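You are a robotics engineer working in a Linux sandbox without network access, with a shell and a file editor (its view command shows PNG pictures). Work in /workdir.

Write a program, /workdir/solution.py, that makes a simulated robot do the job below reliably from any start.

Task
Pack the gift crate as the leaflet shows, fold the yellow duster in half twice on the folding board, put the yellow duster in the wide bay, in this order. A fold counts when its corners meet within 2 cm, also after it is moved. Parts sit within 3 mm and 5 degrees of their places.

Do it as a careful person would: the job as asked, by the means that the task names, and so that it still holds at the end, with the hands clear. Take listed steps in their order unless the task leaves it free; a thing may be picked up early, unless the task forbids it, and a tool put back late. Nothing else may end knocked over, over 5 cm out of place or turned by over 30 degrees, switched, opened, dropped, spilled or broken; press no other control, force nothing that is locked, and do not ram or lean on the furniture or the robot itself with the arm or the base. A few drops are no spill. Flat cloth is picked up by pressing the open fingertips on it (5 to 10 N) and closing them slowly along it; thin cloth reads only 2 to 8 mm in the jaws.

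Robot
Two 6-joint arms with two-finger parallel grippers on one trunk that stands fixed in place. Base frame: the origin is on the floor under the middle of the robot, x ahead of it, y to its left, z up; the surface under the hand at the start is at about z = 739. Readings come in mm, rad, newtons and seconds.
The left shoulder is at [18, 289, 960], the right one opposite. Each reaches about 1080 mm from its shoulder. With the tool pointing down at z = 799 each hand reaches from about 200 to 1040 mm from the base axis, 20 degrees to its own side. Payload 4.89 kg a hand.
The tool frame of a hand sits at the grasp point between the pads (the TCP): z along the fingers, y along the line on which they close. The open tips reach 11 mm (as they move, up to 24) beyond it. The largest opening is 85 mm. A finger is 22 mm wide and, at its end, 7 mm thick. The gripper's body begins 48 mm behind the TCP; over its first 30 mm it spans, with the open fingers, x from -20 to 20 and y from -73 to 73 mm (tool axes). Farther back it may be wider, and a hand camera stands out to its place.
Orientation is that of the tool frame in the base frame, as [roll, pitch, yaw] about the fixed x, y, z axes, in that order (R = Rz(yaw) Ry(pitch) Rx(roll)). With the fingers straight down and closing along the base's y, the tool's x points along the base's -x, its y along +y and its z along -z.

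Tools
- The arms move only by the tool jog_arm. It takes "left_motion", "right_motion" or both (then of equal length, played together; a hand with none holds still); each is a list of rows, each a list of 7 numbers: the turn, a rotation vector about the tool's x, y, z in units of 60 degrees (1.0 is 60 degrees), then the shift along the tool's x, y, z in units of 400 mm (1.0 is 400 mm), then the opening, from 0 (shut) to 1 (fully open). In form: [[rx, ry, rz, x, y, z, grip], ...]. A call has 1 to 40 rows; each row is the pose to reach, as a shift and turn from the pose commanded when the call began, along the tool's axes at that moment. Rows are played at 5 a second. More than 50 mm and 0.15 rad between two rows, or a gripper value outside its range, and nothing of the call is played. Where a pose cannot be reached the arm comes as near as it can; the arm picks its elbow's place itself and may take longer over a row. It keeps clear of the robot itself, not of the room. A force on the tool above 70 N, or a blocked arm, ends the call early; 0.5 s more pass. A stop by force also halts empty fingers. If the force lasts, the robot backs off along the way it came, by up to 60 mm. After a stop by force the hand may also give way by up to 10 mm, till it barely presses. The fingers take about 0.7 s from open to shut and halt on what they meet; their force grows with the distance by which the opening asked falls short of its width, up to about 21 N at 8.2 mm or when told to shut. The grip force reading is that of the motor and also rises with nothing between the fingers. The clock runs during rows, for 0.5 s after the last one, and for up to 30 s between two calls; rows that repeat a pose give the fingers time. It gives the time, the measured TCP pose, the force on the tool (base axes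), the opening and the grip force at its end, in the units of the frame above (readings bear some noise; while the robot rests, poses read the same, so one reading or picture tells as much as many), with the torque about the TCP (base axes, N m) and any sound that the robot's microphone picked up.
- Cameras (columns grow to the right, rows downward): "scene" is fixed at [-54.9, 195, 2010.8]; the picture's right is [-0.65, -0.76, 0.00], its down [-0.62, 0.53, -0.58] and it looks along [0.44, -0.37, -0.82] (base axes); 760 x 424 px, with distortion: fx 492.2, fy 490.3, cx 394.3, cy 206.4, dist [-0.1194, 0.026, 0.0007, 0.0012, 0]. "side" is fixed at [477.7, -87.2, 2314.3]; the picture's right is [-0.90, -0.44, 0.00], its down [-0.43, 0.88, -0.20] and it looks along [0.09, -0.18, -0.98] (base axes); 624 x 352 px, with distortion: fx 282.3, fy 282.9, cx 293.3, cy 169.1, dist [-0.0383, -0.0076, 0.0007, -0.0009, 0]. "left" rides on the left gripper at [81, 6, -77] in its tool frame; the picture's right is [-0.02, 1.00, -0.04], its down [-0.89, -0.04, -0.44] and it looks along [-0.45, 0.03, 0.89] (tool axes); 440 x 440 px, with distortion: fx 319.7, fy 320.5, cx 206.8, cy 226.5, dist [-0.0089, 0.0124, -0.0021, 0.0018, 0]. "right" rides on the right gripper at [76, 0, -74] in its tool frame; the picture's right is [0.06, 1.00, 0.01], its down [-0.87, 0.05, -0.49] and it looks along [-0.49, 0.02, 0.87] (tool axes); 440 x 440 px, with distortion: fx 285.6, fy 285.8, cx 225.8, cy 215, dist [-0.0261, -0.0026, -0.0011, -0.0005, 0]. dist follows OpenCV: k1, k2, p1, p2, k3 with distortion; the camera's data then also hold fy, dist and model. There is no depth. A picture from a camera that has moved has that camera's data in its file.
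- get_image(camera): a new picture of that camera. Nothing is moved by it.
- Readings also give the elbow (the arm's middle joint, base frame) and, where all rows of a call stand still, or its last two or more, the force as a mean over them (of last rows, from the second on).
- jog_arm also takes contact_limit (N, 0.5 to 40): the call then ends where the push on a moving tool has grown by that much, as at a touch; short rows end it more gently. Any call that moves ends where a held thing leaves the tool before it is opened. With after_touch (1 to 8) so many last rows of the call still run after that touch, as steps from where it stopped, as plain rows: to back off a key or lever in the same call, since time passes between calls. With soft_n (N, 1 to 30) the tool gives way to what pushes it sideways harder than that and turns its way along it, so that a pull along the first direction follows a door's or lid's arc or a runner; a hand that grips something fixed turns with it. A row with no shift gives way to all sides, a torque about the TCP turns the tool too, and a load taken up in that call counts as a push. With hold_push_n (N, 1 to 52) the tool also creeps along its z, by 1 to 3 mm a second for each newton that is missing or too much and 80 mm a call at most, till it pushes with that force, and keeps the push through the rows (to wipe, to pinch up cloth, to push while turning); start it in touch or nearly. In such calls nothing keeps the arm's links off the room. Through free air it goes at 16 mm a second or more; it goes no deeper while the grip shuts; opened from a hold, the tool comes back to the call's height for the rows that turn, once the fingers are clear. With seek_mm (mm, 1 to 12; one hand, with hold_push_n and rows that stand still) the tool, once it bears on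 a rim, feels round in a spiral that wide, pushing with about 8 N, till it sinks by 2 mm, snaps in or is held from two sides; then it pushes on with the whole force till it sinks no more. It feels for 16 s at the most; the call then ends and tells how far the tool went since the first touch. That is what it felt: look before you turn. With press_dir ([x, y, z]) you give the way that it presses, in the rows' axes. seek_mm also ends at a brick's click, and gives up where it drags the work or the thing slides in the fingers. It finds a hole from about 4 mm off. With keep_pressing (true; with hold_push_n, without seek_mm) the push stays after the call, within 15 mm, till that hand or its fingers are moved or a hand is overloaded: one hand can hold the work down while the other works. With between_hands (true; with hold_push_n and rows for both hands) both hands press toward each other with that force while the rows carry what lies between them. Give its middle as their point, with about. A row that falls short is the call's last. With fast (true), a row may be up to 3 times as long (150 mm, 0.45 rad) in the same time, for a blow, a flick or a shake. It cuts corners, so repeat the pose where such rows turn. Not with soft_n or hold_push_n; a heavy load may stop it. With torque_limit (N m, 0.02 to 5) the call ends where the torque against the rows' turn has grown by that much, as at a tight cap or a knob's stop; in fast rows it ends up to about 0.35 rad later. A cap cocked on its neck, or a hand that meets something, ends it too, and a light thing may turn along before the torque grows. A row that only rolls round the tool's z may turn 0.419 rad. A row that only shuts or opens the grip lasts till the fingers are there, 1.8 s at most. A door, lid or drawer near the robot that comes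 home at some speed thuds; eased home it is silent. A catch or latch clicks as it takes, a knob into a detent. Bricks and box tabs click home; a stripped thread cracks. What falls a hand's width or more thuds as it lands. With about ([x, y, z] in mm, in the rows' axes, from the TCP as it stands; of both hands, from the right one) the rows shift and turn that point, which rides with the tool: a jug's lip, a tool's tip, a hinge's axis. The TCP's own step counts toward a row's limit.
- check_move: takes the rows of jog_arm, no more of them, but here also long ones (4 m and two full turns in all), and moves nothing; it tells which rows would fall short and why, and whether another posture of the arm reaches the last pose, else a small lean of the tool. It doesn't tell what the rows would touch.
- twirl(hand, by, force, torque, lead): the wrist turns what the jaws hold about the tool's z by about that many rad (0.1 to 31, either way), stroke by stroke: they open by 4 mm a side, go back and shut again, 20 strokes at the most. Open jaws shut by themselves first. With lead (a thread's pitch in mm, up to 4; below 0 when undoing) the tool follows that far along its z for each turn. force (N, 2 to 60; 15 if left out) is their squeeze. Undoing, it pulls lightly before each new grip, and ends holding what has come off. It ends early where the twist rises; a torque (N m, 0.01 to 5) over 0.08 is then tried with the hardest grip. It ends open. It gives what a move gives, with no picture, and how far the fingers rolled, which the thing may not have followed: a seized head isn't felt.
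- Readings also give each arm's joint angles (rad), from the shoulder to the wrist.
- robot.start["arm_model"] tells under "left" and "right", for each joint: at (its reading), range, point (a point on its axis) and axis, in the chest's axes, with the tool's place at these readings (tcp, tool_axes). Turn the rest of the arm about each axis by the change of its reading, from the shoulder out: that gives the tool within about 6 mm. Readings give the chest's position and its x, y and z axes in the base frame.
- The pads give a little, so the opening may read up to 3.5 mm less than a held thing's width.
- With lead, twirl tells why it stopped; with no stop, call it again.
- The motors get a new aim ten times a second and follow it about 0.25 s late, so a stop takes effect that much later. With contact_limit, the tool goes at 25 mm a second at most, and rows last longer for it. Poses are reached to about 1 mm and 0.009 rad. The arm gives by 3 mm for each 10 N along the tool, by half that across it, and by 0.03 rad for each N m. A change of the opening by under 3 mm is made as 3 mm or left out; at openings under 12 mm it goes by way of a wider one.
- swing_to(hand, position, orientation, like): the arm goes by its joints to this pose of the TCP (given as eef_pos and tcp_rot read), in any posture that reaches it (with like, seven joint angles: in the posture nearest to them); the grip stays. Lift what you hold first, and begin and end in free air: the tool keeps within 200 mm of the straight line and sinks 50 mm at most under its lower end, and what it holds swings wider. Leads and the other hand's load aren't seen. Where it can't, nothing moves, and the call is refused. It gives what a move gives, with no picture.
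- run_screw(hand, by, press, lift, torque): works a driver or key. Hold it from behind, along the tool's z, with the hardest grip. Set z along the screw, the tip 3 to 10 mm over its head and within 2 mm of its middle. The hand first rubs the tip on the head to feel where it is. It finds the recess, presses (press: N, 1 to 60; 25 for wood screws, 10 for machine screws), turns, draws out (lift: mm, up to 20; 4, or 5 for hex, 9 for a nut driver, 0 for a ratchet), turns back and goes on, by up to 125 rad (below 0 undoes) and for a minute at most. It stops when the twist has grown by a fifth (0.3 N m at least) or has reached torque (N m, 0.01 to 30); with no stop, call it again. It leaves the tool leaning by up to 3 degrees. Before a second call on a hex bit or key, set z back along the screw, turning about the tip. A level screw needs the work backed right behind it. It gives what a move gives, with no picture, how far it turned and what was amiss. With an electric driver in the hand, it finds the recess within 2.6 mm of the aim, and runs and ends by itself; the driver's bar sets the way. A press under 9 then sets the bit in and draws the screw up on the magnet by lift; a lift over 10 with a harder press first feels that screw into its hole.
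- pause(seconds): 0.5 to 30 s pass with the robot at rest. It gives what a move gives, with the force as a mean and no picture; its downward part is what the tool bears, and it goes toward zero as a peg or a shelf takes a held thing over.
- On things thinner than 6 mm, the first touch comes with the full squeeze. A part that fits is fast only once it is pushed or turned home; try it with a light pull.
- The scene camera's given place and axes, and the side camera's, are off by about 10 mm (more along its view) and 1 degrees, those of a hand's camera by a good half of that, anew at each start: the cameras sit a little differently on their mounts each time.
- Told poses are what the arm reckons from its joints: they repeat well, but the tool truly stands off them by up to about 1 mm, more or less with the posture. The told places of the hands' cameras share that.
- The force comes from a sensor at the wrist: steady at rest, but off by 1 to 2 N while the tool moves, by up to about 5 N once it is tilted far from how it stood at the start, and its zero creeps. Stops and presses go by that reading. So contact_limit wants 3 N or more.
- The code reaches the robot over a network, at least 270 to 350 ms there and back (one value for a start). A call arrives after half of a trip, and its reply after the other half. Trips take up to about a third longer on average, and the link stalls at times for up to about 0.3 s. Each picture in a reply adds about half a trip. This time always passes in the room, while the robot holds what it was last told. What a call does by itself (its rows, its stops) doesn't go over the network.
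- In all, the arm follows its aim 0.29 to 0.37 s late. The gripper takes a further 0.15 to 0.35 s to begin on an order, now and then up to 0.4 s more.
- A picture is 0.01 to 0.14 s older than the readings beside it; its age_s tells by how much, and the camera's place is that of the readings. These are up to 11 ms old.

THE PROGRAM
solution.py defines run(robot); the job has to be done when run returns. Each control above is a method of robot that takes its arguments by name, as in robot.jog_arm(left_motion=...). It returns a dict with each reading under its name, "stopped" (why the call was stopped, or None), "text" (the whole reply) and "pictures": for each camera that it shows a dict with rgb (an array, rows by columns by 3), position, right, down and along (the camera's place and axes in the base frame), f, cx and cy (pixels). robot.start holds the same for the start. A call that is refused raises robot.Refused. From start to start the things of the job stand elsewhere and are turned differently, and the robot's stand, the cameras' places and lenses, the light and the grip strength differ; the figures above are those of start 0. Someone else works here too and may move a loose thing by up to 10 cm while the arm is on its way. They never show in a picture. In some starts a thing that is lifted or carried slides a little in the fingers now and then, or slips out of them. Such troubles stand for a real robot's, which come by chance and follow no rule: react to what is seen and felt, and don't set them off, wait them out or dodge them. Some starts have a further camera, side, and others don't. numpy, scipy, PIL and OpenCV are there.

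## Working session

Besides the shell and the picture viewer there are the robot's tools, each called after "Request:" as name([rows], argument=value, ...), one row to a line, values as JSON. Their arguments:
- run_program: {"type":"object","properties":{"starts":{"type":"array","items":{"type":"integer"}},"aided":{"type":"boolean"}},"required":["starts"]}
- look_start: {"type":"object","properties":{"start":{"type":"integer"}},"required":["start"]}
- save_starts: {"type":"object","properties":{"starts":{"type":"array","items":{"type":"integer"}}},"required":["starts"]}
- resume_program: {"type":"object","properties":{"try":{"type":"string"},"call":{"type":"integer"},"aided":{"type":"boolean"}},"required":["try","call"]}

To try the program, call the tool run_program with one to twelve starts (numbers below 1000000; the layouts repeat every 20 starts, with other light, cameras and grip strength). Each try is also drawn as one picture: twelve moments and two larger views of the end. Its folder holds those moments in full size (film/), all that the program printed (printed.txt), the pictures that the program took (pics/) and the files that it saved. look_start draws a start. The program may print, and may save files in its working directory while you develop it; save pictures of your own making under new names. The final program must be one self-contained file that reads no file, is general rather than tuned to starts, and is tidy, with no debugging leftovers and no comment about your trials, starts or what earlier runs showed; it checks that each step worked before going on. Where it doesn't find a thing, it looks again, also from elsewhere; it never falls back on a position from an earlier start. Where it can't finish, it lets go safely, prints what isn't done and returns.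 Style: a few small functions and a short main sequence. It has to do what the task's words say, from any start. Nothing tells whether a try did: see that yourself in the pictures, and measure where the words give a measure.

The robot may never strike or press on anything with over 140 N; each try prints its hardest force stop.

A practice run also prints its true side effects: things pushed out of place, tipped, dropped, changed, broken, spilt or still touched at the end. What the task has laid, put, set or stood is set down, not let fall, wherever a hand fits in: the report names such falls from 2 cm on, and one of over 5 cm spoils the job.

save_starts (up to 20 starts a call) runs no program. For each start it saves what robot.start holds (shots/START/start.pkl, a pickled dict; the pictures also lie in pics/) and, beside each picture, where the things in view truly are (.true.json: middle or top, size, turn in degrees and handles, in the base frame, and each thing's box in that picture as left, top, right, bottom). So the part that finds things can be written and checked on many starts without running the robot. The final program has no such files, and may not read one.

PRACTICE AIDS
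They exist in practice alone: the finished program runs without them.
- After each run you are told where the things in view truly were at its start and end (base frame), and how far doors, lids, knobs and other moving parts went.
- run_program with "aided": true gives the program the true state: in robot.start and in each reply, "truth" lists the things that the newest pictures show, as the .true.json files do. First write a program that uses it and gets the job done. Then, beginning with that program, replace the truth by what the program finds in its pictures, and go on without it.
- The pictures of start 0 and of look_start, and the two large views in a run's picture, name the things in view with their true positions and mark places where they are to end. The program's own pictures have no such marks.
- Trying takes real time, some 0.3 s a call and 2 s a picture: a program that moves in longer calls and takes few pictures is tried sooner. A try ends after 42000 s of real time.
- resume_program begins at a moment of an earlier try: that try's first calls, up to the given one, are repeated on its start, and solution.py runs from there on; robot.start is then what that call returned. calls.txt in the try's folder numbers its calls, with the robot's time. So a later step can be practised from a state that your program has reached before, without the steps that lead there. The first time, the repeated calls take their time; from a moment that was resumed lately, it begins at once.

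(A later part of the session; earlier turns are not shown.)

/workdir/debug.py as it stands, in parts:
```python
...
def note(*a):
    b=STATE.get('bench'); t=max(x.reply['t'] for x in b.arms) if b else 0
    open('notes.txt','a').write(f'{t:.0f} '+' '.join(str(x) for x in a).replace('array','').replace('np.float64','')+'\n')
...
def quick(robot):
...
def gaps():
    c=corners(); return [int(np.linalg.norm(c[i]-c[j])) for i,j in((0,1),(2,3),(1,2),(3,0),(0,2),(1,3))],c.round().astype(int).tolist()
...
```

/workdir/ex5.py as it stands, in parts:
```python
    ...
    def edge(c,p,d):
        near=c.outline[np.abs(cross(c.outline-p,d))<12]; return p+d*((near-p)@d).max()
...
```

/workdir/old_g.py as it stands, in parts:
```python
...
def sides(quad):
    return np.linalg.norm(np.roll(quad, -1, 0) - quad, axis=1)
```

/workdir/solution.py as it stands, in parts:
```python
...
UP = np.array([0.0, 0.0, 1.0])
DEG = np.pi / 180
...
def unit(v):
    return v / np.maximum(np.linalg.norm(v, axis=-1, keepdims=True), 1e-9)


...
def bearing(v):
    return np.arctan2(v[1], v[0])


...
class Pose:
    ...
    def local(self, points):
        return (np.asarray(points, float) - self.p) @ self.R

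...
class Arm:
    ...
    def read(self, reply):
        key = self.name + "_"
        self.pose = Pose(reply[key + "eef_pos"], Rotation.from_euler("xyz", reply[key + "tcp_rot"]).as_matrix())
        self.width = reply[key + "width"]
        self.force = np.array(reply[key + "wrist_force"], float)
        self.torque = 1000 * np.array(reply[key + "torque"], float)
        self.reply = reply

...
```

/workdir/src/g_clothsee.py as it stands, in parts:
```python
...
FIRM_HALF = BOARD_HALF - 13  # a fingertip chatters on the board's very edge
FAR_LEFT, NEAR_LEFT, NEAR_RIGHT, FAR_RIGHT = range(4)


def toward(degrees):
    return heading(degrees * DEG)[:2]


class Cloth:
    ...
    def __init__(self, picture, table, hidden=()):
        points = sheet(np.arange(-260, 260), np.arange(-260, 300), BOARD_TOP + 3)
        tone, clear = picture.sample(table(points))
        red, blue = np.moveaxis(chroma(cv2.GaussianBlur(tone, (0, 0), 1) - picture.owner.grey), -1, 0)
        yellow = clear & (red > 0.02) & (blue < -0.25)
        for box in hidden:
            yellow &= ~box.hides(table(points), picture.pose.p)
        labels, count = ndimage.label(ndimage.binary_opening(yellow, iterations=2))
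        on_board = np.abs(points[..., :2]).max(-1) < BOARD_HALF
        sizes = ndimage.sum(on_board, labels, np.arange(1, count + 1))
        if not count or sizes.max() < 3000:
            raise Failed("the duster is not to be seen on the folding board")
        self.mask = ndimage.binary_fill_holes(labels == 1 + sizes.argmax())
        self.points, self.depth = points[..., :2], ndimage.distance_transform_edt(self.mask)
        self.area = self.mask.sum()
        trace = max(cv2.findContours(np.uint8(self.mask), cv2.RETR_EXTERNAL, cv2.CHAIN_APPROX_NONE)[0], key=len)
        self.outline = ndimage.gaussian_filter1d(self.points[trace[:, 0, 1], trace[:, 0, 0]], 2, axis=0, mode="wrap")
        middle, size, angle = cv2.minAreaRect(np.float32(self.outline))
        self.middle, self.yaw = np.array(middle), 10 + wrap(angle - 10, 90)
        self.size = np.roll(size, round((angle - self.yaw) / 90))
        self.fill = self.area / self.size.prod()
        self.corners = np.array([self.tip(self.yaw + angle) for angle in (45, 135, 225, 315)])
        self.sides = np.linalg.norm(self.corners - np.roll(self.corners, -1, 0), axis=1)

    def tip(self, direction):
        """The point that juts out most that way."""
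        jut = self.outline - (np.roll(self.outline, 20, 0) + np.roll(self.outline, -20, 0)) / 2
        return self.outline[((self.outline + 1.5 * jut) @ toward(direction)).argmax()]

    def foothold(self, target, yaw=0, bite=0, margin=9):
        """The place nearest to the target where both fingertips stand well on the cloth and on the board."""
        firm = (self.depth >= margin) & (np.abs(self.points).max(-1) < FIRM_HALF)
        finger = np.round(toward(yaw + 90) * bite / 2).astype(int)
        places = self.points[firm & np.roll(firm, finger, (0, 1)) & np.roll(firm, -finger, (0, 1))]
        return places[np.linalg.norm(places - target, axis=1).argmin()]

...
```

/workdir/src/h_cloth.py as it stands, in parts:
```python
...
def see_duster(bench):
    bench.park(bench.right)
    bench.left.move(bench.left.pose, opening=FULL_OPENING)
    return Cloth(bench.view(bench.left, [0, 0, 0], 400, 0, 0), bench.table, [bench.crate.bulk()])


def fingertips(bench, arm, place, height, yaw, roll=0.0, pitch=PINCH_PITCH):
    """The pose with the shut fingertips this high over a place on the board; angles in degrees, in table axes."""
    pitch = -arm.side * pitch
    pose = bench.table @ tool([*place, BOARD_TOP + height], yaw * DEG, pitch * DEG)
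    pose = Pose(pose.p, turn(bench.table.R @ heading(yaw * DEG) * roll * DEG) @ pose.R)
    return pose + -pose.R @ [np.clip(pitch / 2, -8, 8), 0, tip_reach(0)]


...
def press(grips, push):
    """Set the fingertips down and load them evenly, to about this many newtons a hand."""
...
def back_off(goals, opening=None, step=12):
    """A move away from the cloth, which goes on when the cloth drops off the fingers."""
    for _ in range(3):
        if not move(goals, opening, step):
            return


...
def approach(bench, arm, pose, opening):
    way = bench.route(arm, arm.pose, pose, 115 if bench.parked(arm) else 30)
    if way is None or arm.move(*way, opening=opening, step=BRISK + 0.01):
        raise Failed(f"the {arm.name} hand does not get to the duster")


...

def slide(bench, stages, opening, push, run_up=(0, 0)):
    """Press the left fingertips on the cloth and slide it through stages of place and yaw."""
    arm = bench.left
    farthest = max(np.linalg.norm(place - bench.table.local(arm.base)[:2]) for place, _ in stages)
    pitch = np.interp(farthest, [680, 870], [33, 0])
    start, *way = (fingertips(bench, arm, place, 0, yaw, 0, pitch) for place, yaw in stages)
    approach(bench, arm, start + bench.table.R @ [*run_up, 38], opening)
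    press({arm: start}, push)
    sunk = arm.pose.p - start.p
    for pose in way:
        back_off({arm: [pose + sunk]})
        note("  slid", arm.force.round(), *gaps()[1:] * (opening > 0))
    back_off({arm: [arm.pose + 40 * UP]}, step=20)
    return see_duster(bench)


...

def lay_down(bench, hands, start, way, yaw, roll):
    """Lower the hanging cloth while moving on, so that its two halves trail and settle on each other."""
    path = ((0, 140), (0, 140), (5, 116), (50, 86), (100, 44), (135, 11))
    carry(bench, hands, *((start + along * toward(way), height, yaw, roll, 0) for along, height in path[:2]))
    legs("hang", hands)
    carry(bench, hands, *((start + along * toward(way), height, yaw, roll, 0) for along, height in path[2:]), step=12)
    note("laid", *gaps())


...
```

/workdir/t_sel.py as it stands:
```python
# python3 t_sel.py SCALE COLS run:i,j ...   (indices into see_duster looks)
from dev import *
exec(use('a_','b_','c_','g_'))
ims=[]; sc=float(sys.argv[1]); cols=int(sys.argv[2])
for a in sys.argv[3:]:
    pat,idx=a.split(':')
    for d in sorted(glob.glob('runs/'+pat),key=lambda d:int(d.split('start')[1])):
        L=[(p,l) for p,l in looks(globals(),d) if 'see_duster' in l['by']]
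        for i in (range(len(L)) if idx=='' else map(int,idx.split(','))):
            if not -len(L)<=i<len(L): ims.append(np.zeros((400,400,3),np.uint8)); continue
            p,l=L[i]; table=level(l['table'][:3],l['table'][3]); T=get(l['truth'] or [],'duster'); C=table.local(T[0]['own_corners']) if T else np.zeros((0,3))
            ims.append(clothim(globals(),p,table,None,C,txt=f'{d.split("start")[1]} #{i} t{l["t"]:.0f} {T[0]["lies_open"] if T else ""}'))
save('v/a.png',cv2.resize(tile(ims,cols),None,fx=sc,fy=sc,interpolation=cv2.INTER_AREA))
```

Request:
run_program(starts=[1,2,7,8,10,13], aided=true)

```text
start 1: the program ran to its end; ended at 90 s after 46 calls; force stops 0; side effects: none; picture: runs/037_start1/film.png
truly, at the start (base frame, mm): long pale divider middle [660.0, -335.0, 758.0], turned 84.0 degrees; short dark divider middle [696.0, -339.0, 758.0], turned -96.0 degrees; long pale divider middle [802.0, -350.0, 758.0], turned -96.0 degrees; short dark divider middle [732.0, -340.0, 758.0], turned -96.0 degrees; name board middle [765.0, -360.0, 758.0], turned 85.0 degrees; feed bottle middle [448.0, -367.0, 778.0], turned 140.0 degrees; twine spool middle [586.0, -232.0, 765.0], turned 16.0 degrees; oil bottle middle [496.0, -266.0, 778.0], turned -174.0 degrees; seedling pot middle [570.0, -386.0, 765.0], turned 165.0 degrees; wax jar middle [691.0, -457.0, 764.0], turned -82.0 degrees; seedling pot middle [563.0, -304.0, 765.0], turned -123.0 degrees; yellow duster middle [664.0, 200.0, 754.0], its own corners [[719.0, 267.0, 738.0], [750.0, 199.0, 753.0], [563.0, 125.0, 738.0], [652.0, 275.0, 750.0]], 32% lying open; folding board top [681.0, 175.0, 737.0], turned -96.0 degrees; wide bay top [586.0, -89.0, 738.0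], turned -96.0 degrees; gift crate middle [646.0, -96.0, 757.0], turned -96.0 degrees
truly, at the end (base frame, mm): long pale divider middle [660.0, -335.0, 758.0], turned 84.0 degrees; short dark divider middle [696.0, -339.0, 758.0], turned -96.0 degrees; long pale divider middle [802.0, -350.0, 758.0], turned -96.0 degrees; short dark divider middle [732.0, -340.0, 758.0], turned -96.0 degrees; name board middle [765.0, -360.0, 758.0], turned 85.0 degrees; feed bottle middle [448.0, -367.0, 778.0], turned 140.0 degrees; twine spool middle [586.0, -232.0, 765.0], turned 16.0 degrees; oil bottle middle [496.0, -266.0, 778.0], turned -174.0 degrees; seedling pot middle [570.0, -386.0, 765.0], turned 165.0 degrees; wax jar middle [691.0, -457.0, 764.0], turned -82.0 degrees; seedling pot middle [563.0, -304.0, 765.0], turned -123.0 degrees; yellow duster middle [735.0, 160.0, 745.0], its own corners [[791.0, 312.0, 738.0], [855.0, 181.0, 733.0], [678.0, 44.0, 738.0], [571.0, 181.0, 738.0]], 66% lying open; folding board top [681.0, 175.0, 737.0], turned -96.0 degrees; wide bay top [586.0, -89.0, 738.0], turned -96.0 degrees; gift crate middle [646.0, -96.0, 757.0], turned -96.0 degrees

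start 2: the program ran to its end; ended at 97 s after 48 calls; force stops 0; side effects: none; picture: runs/037_start2/film.png
truly, at the start (base frame, mm): long pale divider middle [713.0, 52.0, 764.0], turned -77.0 degrees; short dark divider middle [648.0, 41.0, 764.0], turned -76.0 degrees; long pale divider middle [746.0, 60.0, 764.0], turned -77.0 degrees; short dark divider middle [683.0, 36.0, 764.0], turned -77.0 degrees; name board middle [614.0, 38.0, 764.0], turned -74.0 degrees; feed bottle middle [501.0, 56.0, 783.0], turned -84.0 degrees; twine spool middle [497.0, -128.0, 771.0], turned -44.0 degrees; oil bottle middle [430.0, 38.0, 783.0], turned 61.0 degrees; seedling pot middle [576.0, -70.0, 771.0], turned -84.0 degrees; wax jar middle [527.0, -1.0, 770.0], turned 102.0 degrees; seedling pot middle [448.0, -63.0, 771.0], turned -60.0 degrees; yellow duster middle [439.0, 507.0, 761.0], its own corners [[501.0, 590.0, 759.0], [524.0, 527.0, 752.0], [342.0, 417.0, 746.0], [409.0, 580.0, 754.0]], 34% lying open; folding board top [462.0, 516.0, 745.0], turned -77.0 degrees; wide bay top [468.0, 241.0, 746.0], turned -83.0 degrees; gift crate middle [524.0, 248.0, 763.0], turned -83.0 degrees; wooden pot middle [888.0, -220.0, 1208.0], turned -74.0 degrees
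truly, at the end (base frame, mm): long pale divider middle [713.0, 52.0, 764.0], turned -77.0 degrees; short dark divider middle [648.0, 41.0, 764.0], turned -76.0 degrees; long pale divider middle [746.0, 60.0, 764.0], turned -77.0 degrees; short dark divider middle [683.0, 36.0, 764.0], turned -77.0 degrees; name board middle [614.0, 38.0, 764.0], turned -74.0 degrees; feed bottle middle [501.0, 56.0, 783.0], turned -84.0 degrees; twine spool middle [497.0, -128.0, 771.0], turned -44.0 degrees; oil bottle middle [430.0, 38.0, 783.0], turned 61.0 degrees; seedling pot middle [576.0, -70.0, 771.0], turned -84.0 degrees; wax jar middle [527.0, -1.0, 770.0], turned 102.0 degrees; seedling pot middle [448.0, -63.0, 771.0], turned -60.0 degrees; yellow duster middle [456.0, 514.0, 747.0], its own corners [[613.0, 415.0, 746.0], [372.0, 367.0, 746.0], [301.0, 604.0, 755.0], [549.0, 668.0, 746.0]], 95% lying open; folding board top [462.0, 516.0, 745.0], turned -77.0 degrees; wide bay top [468.0, 241.0, 746.0], turned -83.0 degrees; gift crate middle [524.0, 248.0, 763.0], turned -83.0 degrees; leaflet middle [842.0, 306.0, 881.0], turned -84.0 degrees

start 7: the program ran to its end; ended at 102 s after 50 calls; force stops 0; side effects: none; picture: runs/037_start7/film.png
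truly, at the start (base frame, mm): long pale divider middle [770.0, -377.0, 766.0], turned 78.0 degrees; short dark divider middle [665.0, -366.0, 766.0], turned -102.0 degrees; long pale divider middle [699.0, -373.0, 766.0], turned 78.0 degrees; short dark divider middle [733.0, -380.0, 766.0], turned -102.0 degrees; name board middle [630.0, -359.0, 766.0], turned -102.0 degrees; feed bottle middle [655.0, -491.0, 786.0], turned 158.0 degrees; twine spool middle [542.0, -248.0, 774.0], turned -96.0 degrees; oil bottle middle [476.0, -232.0, 786.0], turned -6.0 degrees; seedling pot middle [534.0, -441.0, 774.0], turned -53.0 degrees; wax jar middle [463.0, -428.0, 773.0], turned -40.0 degrees; seedling pot middle [523.0, -338.0, 774.0], turned 73.0 degrees; yellow duster middle [725.0, 117.0, 763.0], its own corners [[823.0, 183.0, 763.0], [829.0, 118.0, 747.0], [613.0, 49.0, 747.0], [670.0, 205.0, 747.0]], 37% lying open; folding board top [702.0, 147.0, 746.0], turned -102.0 degrees; wide bay top [575.0, -99.0, 747.0], turned -103.0 degrees; gift crate middle [633.0, -112.0, 765.0], turned -103.0 degrees; wooden pot middle [774.0, -700.0, 1211.0], turned -100.0 degrees
truly, at the end (base frame, mm): long pale divider middle [770.0, -377.0, 766.0], turned 78.0 degrees; short dark divider middle [665.0, -366.0, 766.0], turned -102.0 degrees; long pale divider middle [699.0, -373.0, 766.0], turned 78.0 degrees; short dark divider middle [733.0, -380.0, 766.0], turned -102.0 degrees; name board middle [630.0, -359.0, 766.0], turned -102.0 degrees; feed bottle middle [655.0, -491.0, 786.0], turned 158.0 degrees; twine spool middle [542.0, -248.0, 774.0], turned -96.0 degrees; oil bottle middle [476.0, -232.0, 786.0], turned -6.0 degrees; seedling pot middle [534.0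, -441.0, 774.0], turned -53.0 degrees; wax jar middle [463.0, -428.0, 773.0], turned -40.0 degrees; seedling pot middle [523.0, -338.0, 774.0], turned 73.0 degrees; yellow duster middle [702.0, 141.0, 751.0], its own corners [[821.0, 12.0, 747.0], [568.0, 36.0, 749.0], [590.0, 288.0, 747.0], [847.0, 234.0, 747.0]], 90% lying open; folding board top [702.0, 147.0, 746.0], turned -102.0 degrees; wide bay top [575.0, -99.0, 747.0], turned -103.0 degrees; gift crate middle [633.0, -112.0, 765.0], turned -103.0 degrees

start 8: the program ran to its end; ended at 97 s after 47 calls; force stops 0; side effects: none; picture: runs/037_start8/film.png
truly, at the start (base frame, mm): long pale divider middle [783.0, 16.0, 769.0], turned -76.0 degrees; short dark divider middle [711.0, -3.0, 769.0], turned -76.0 degrees; long pale divider middle [820.0, 25.0, 769.0], turned -76.0 degrees; short dark divider middle [747.0, 6.0, 769.0], turned -76.0 degrees; name board middle [674.0, -12.0, 769.0], turned -76.0 degrees; feed bottle middle [479.0, 30.0, 790.0], turned -63.0 degrees; twine spool middle [576.0, -156.0, 777.0], turned -134.0 degrees; oil bottle middle [480.0, -63.0, 790.0], turned 17.0 degrees; seedling pot middle [633.0, -113.0, 777.0], turned -63.0 degrees; wax jar middle [512.0, -151.0, 776.0], turned -174.0 degrees; seedling pot middle [601.0, -30.0, 777.0], turned -157.0 degrees; yellow duster middle [514.0, 462.0, 762.0], its own corners [[547.0, 541.0, 748.0], [606.0, 484.0, 751.0], [427.0, 394.0, 748.0], [480.0, 523.0, 751.0]], 34% lying open; folding board top [520.0, 475.0, 747.0], turned -76.0 degrees; wide bay top [526.0, 195.0, 748.0], turned -82.0 degrees; gift crate middle [589.0, 204.0, 768.0], turned -82.0 degrees
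truly, at the end (base frame, mm): long pale divider middle [783.0, 16.0, 769.0], turned -76.0 degrees; short dark divider middle [711.0, -3.0, 769.0], turned -76.0 degrees; long pale divider middle [820.0, 25.0, 769.0], turned -76.0 degrees; short dark divider middle [747.0, 6.0, 769.0], turned -76.0 degrees; name board middle [674.0, -12.0, 769.0], turned -76.0 degrees; feed bottle middle [479.0, 30.0, 790.0], turned -63.0 degrees; twine spool middle [576.0, -156.0, 777.0], turned -134.0 degrees; oil bottle middle [480.0, -63.0, 790.0], turned 17.0 degrees; seedling pot middle [633.0, -113.0, 777.0], turned -63.0 degrees; wax jar middle [512.0, -151.0, 776.0], turned -174.0 degrees; seedling pot middle [601.0, -30.0, 777.0], turned -157.0 degrees; yellow duster middle [520.0, 470.0, 752.0], its own corners [[641.0, 387.0, 748.0], [462.0, 319.0, 749.0], [352.0, 549.0, 748.0], [603.0, 627.0, 748.0]], 90% lying open; folding board top [520.0, 475.0, 747.0], turned -76.0 degrees; wide bay top [526.0, 195.0, 748.0], turned -82.0 degrees; gift crate middle [589.0, 204.0, 768.0], turned -82.0 degrees

start 10: the program ran to its end; ended at 95 s after 47 calls; force stops 0; side effects: none; picture: runs/037_start10/film.png
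truly, at the start (base frame, mm): long pale divider middle [532.0, -216.0, 764.0], turned 81.0 degrees; short dark divider middle [568.0, -222.0, 764.0], turned -99.0 degrees; long pale divider middle [677.0, -239.0, 764.0], turned -99.0 degrees; short dark divider middle [604.0, -227.0, 764.0], turned -99.0 degrees; name board middle [643.0, -220.0, 764.0], turned 79.0 degrees; feed bottle middle [402.0, -130.0, 785.0], turned -2.0 degrees; twine spool middle [503.0, -115.0, 772.0], turned 140.0 degrees; oil bottle middle [508.0, -338.0, 785.0], turned -96.0 degrees; seedling pot middle [574.0, -341.0, 771.0], turned 100.0 degrees; wax jar middle [459.0, -165.0, 771.0], turned 77.0 degrees; seedling pot middle [367.0, -243.0, 771.0], turned 83.0 degrees; yellow duster middle [582.0, 302.0, 760.0], its own corners [[636.0, 367.0, 743.0], [676.0, 305.0, 747.0], [487.0, 250.0, 743.0], [546.0, 374.0, 743.0]], 30% lying open; wide bay top [458.0, 22.0, 743.0], turned -97.0 degrees; wooden pot middle [695.0, -550.0, 1207.0], turned -97.0 degrees; gift crate middle [520.0, 14.0, 763.0], turned -97.0 degrees; leaflet middle [822.0, -36.0, 862.0], turned -98.0 degrees
truly, at the end (base frame, mm): long pale divider middle [532.0, -216.0, 764.0], turned 81.0 degrees; short dark divider middle [568.0, -222.0, 764.0], turned -99.0 degrees; long pale divider middle [677.0, -239.0, 764.0], turned -99.0 degrees; short dark divider middle [604.0, -227.0, 764.0], turned -99.0 degrees; name board middle [643.0, -220.0, 764.0], turned 79.0 degrees; feed bottle middle [402.0, -130.0, 785.0], turned -2.0 degrees; twine spool middle [503.0, -115.0, 772.0], turned 140.0 degrees; oil bottle middle [508.0, -338.0, 785.0], turned -96.0 degrees; seedling pot middle [574.0, -341.0, 771.0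], turned 100.0 degrees; wax jar middle [459.0, -165.0, 771.0], turned 77.0 degrees; seedling pot middle [367.0, -243.0, 771.0], turned 83.0 degrees; yellow duster middle [582.0, 286.0, 747.0], its own corners [[646.0, 163.0, 743.0], [458.0, 178.0, 749.0], [467.0, 428.0, 743.0], [725.0, 394.0, 743.0]], 89% lying open; folding board top [582.0, 292.0, 742.0], turned -99.0 degrees; wide bay top [458.0, 22.0, 743.0], turned -97.0 degrees; wooden pot middle [695.0, -550.0, 1207.0], turned -97.0 degrees; gift crate middle [520.0, 14.0, 763.0], turned -97.0 degrees

start 13: the program ran to its end; ended at 89 s after 46 calls; force stops 0; side effects: none; picture: runs/037_start13/film.png
truly, at the start (base frame, mm): long pale divider middle [829.0, 63.0, 772.0], turned -77.0 degrees; short dark divider middle [761.0, 48.0, 772.0], turned -77.0 degrees; long pale divider middle [727.0, 40.0, 772.0], turned 103.0 degrees; short dark divider middle [795.0, 56.0, 772.0], turned -77.0 degrees; name board middle [863.0, 71.0, 772.0], turned 103.0 degrees; feed bottle middle [584.0, -3.0, 792.0], turned 75.0 degrees; twine spool middle [658.0, -40.0, 780.0], turned 153.0 degrees; oil bottle middle [597.0, -100.0, 792.0], turned 27.0 degrees; seedling pot middle [533.0, -33.0, 779.0], turned -76.0 degrees; wax jar middle [559.0, 80.0, 779.0], turned -110.0 degrees; seedling pot middle [660.0, 96.0, 779.0], turned 20.0 degrees; yellow duster middle [571.0, 527.0, 769.0], its own corners [[622.0, 634.0, 770.0], [665.0, 566.0, 757.0], [501.0, 420.0, 753.0], [473.0, 575.0, 753.0]], 37% lying open; wide bay top [562.0, 227.0, 753.0], turned -79.0 degrees; gift crate middle [621.0, 238.0, 771.0], turned -79.0 degrees
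truly, at the end (base frame, mm): long pale divider middle [829.0, 63.0, 772.0], turned -77.0 degrees; short dark divider middle [761.0, 48.0, 772.0], turned -77.0 degrees; long pale divider middle [727.0, 40.0, 772.0], turned 103.0 degrees; short dark divider middle [795.0, 56.0, 772.0], turned -77.0 degrees; name board middle [863.0, 71.0, 772.0], turned 103.0 degrees; feed bottle middle [584.0, -3.0, 792.0], turned 75.0 degrees; twine spool middle [658.0, -40.0, 780.0], turned 153.0 degrees; oil bottle middle [597.0, -100.0, 792.0], turned 27.0 degrees; seedling pot middle [533.0, -33.0, 779.0], turned -76.0 degrees; wax jar middle [559.0, 80.0, 779.0], turned -110.0 degrees; seedling pot middle [660.0, 96.0, 779.0], turned 20.0 degrees; yellow duster middle [637.0, 562.0, 755.0], its own corners [[601.0, 733.0, 748.0], [790.0, 571.0, 748.0], [697.0, 397.0, 753.0], [463.0, 516.0, 753.0]], 84% lying open; folding board top [583.0, 531.0, 752.0], turned -77.0 degrees; wide bay top [562.0, 227.0, 753.0], turned -79.0 degrees; gift crate middle [621.0, 238.0, 771.0], turned -79.0 degrees
```

```bash
cd /workdir && python3 t_sel.py 0.7 5 '037*:0,1,2,3,4'; for s in 2 7 8; do grep -A8 dangle runs/037_start$s/notes.txt | cut -c1-130; done
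```

```text
68 dangle [98. 21.] 12
77   load 1 [15.  0.]
80   slid [4. 1. 6.] [[98, -38, 6], [27, -80, 6], [-144, 83, 14], [84, 105, 6]]
84   slid [3. 1. 7.] [[-59, -65, 6], [-130, -92, 8], [-194, 52, -117], [-95, 135, 6]]
85   slid [4. 0. 6.] [[-59, -66, 6], [-130, -92, 8], [-207, 53, -119], [-95, 135, 6]]
86 !! left stopped in row 3 (left hand): the held thing left the tool; the commanded pose is now the measured one [-216.63  -40.23
91   slid [-2.  1.  7.] [[124, -132, 6], [-121, -125, 6], [-137, 122, 15], [119, 129, 6]]
96   see 0.95 [277. 264.] 0.93 1 [263 241 247 260]
66 dangle [145.  18.] 32
81   load 4 [13. -1.]
85   slid [ 2. -0.  6.] [[96, -45, 6], [-6, -143, 6], [-181, 30, 1], [47, 119, 7]]
89   slid [2. 0. 7.] [[-64, -78, 6], [-182, -148, 12], [-201, 44, -127], [-107, 133, 7]]
90   slid [2. 1. 7.] [[-66, -78, 6], [-183, -148, 12], [-193, 43, -127], [-108, 131, 7]]
95   slid [-1.  1.  7.] [[145, -106, 6], [-108, -136, 7], [-139, 115, 6], [124, 115, 7]]
96 !! left stopped in row 2 (left hand): the held thing left the tool; the commanded pose is now the measured one [ 0.3  0.1 -3.4]
101   see 0.9 [272. 268.] 0.91 6 [265 257 256 225]
67 dangle [105.  13.] 14
77   load 1 [14. -1.]
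80   slid [1. 2. 8.] [[85, -51, 6], [-19, -114, 17], [-176, 61, 1], [57, 112, 15]]
84   slid [1. 2. 7.] [[-88, -91, 6], [-167, -116, 2], [-183, 57, -138], [-117, 135, 6]]
85   slid [-1.  1.  8.] [[-88, -91, 6], [-167, -116, 2], [-183, 57, -139], [-117, 135, 6]]
90   slid [-4.  1. 10.] [[96, -115, 6], [-94, -137, 7], [-145, 112, 6], [117, 127, 6]]
92 !! left stopped in row 2 (left hand): the held thing left the tool; the commanded pose is now the measured one [-0.2 -0.3 -4.2]
97   see 0.9 [269. 266.] 0.92 5 [265 263 202 256]
```

View /workdir/v/a.png

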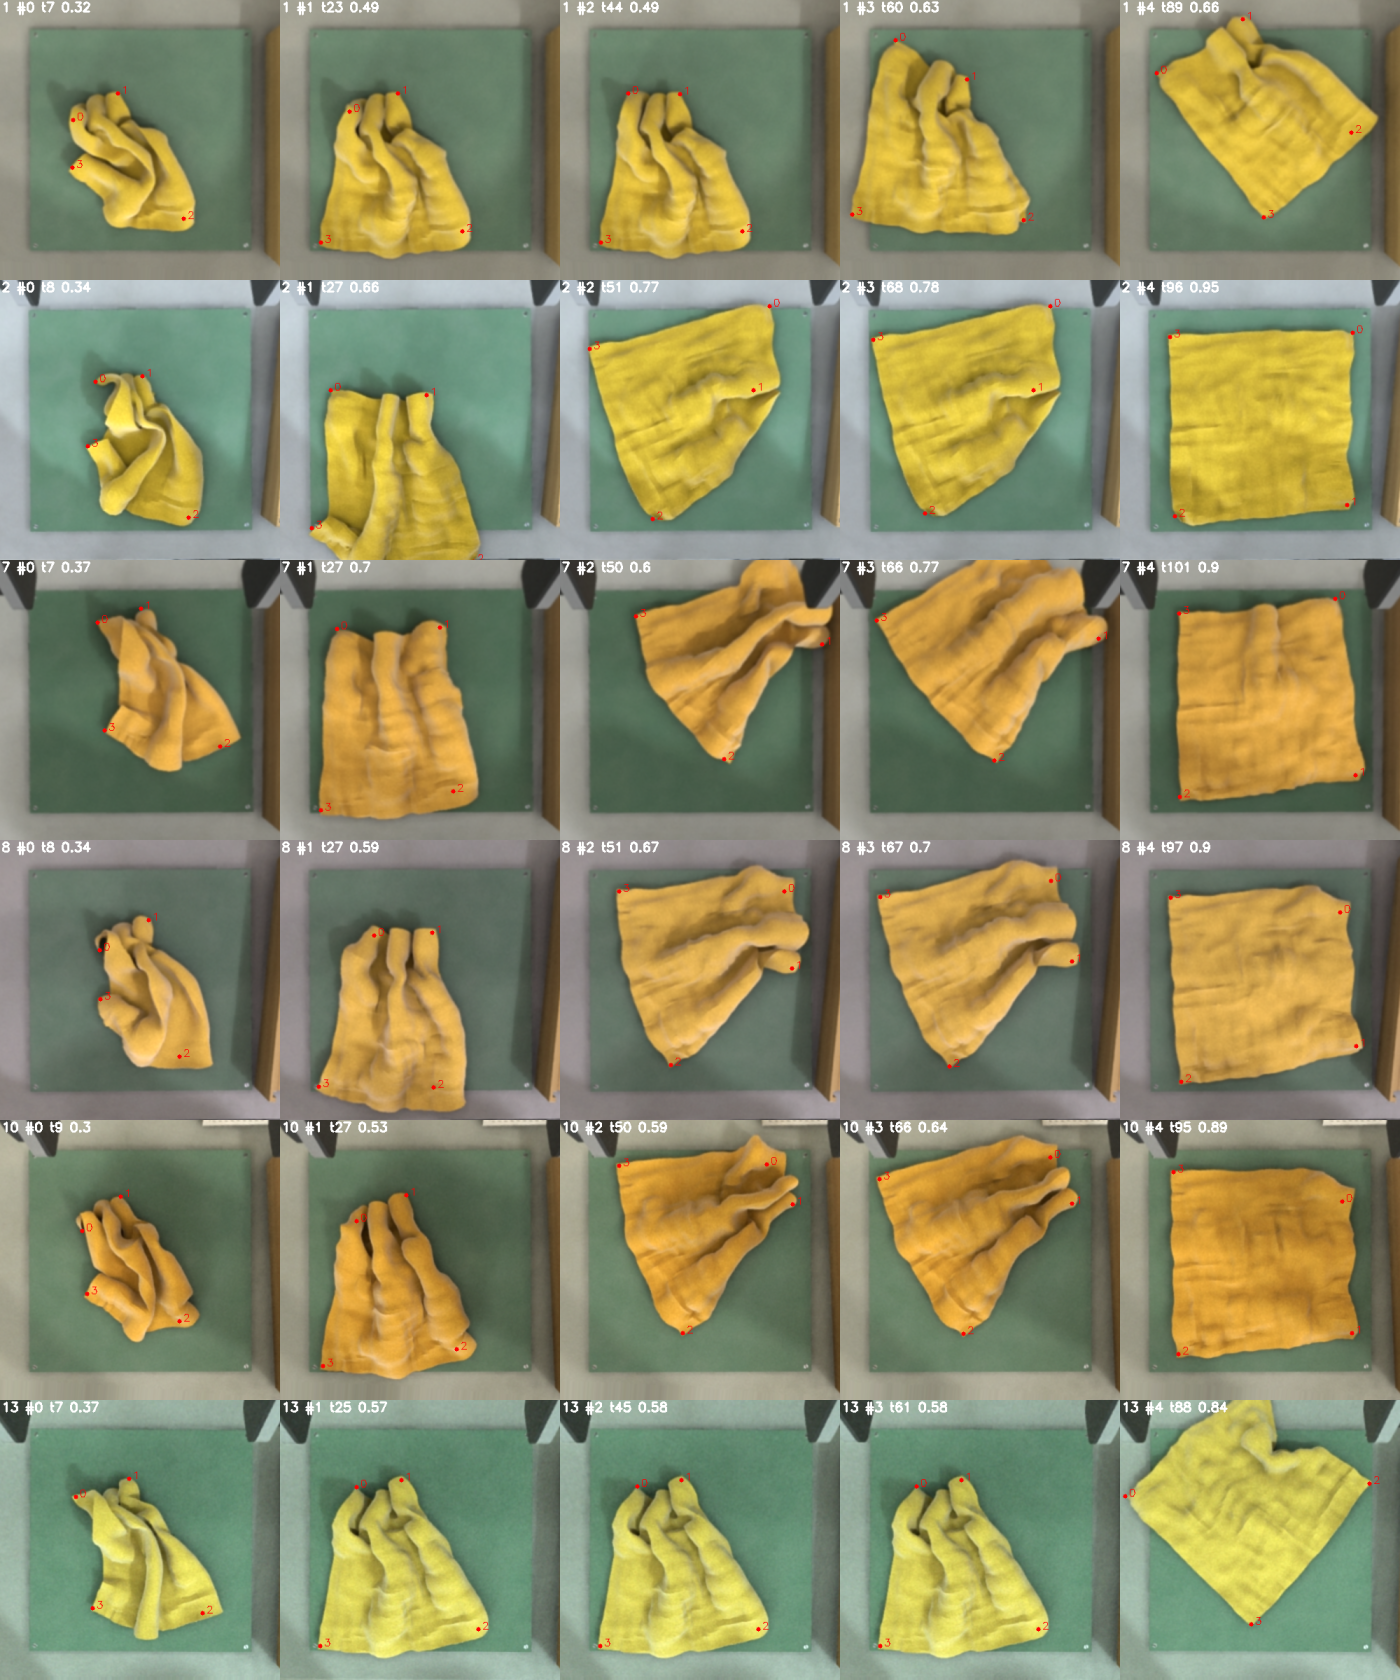

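```bash
cd /workdir
cp src/h_cloth.py old3_h_cloth.py
python3 - <<'E'
import re
p='/workdir/src/h_cloth.py'; s=open(p).read()
a=s.index('def slide(bench'); b=s.index('def lay_down')
new='''def slide(bench, stages, opening, push):
    """Press the left fingertips on the cloth and slide it through stages of place and yaw."""
    arm = bench.left
    farthest = max(np.linalg.norm(place - bench.table.local(arm.base)[:2]) for place, _ in stages)
    pitch = np.interp(farthest, [680, 870], [33, 0])
    start, *way = (fingertips(bench, arm, place, 0, yaw, 0, pitch) for place, yaw in stages)
    approach(bench, arm, start + 38 * UP, opening)
    press({arm: start}, push)
    sunk = arm.pose.p - start.p
    for pose in way:
        back_off({arm: [pose + sunk]})
        note("  slid", arm.force.round(), *gaps()[1:] * (opening > 0))
    back_off({arm: [arm.pose + 40 * UP]}, step=20)
    return see_duster(bench)


def pull(bench, cloth, place, *way):
    """Draw the cloth along a way by a place on its edge; press further in if it does not follow."""
    for margin in (12, 20, 28):
        start, before = cloth.foothold(place, margin=margin), cloth
        cloth = slide(bench, [(stop, 0) for stop in (start, *way)], 0, 6)
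        if np.linalg.norm(cloth.centre - before.centre) > 0.15 * np.linalg.norm(way[-1] - start) - 10:
            break
    return cloth


def draw_out(bench, cloth):
    """Pull the heap by its left side toward the front, so that this edge trails out straight."""
    near_half = cloth.outline[cloth.outline[:, 0] < cloth.centre[0] + 10]
    cloth = pull(bench, cloth, near_half[(near_half @ toward(92)).argmax()], [-FIRM_HALF, 135])
    return pull(bench, cloth, cloth.along_edge(cloth.tip(135), 70, 60), [-FIRM_HALF, 140])


def quarter_turn(bench, cloth):
    """Bring the left edge round to the far side and pull it straight."""
    cloth = pull(bench, cloth, cloth.along_edge(cloth.tip(135), 170, 70), [95, 115], [132, 55], [132, -60])
    return pull(bench, cloth, cloth.tip(70), [115, 135])


def dangle(bench, cloth):
    """Hold the far side and pay the rest out over the table's edge, where it falls open; then draw it back."""
    corner = cloth.tip(50)
    along = unit(cloth.along_edge(corner, 170, -20) - corner)
    yaw = bearing(along) / DEG + 90
    place = cloth.foothold(corner + 125 * along - 48 * toward(yaw), yaw, 88)
    return slide(bench, [(place, yaw), ([0, 10], 0), ([-FIRM_HALF, 10], 0), ([-FIRM_HALF, 10], 0), ([65, 5], 0)], 80, 14)


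def is_flat(cloth):
    return cloth.sides.min() > 0.94 * cloth.sides.max() > 220 and cloth.fill > 0.9


def spread(bench):
    cloth = draw_out(bench, see_duster(bench))
    for _ in range(3):
        cloth = dangle(bench, quarter_turn(bench, cloth))
        note("ROUND", *gaps())
    return cloth


'''
s=s[:a]+new+s[b:]
s=re.sub(r'SPREAD = .*\nOUTWARD = .*\n','',s)
open(p,'w').write(s)
p='/workdir/src/g_clothsee.py'; s=open(p).read()
s=s.replace("        self.area = self.mask.sum()\n","        self.area, self.centre = self.mask.sum(), self.points[self.mask].mean(0)\n")
s=s.replace("    def foothold(",'''    def along_edge(self, corner, distance, direction):
        """Of the outline's points at this distance from a corner, the one that lies farthest that way."""
        miss = np.abs(np.linalg.norm(self.outline - corner, axis=1) - distance)
        return self.outline[(self.outline @ toward(direction) - 20 * miss).argmax()]

    def foothold(''').replace("FAR_LEFT, NEAR_LEFT, NEAR_RIGHT, FAR_RIGHT = range(4)\n","")
open(p,'w').write(s)
E
cat > ex14.py <<'E'

@guarded
def run(robot):
    b=quick(robot); L,R=b.arms; s=STATE['s']
    c=spread(b)
E
cat src/*.py debug.py ex14.py > solution.py; python3 -c "import solution"
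```

```text
(no output)
```

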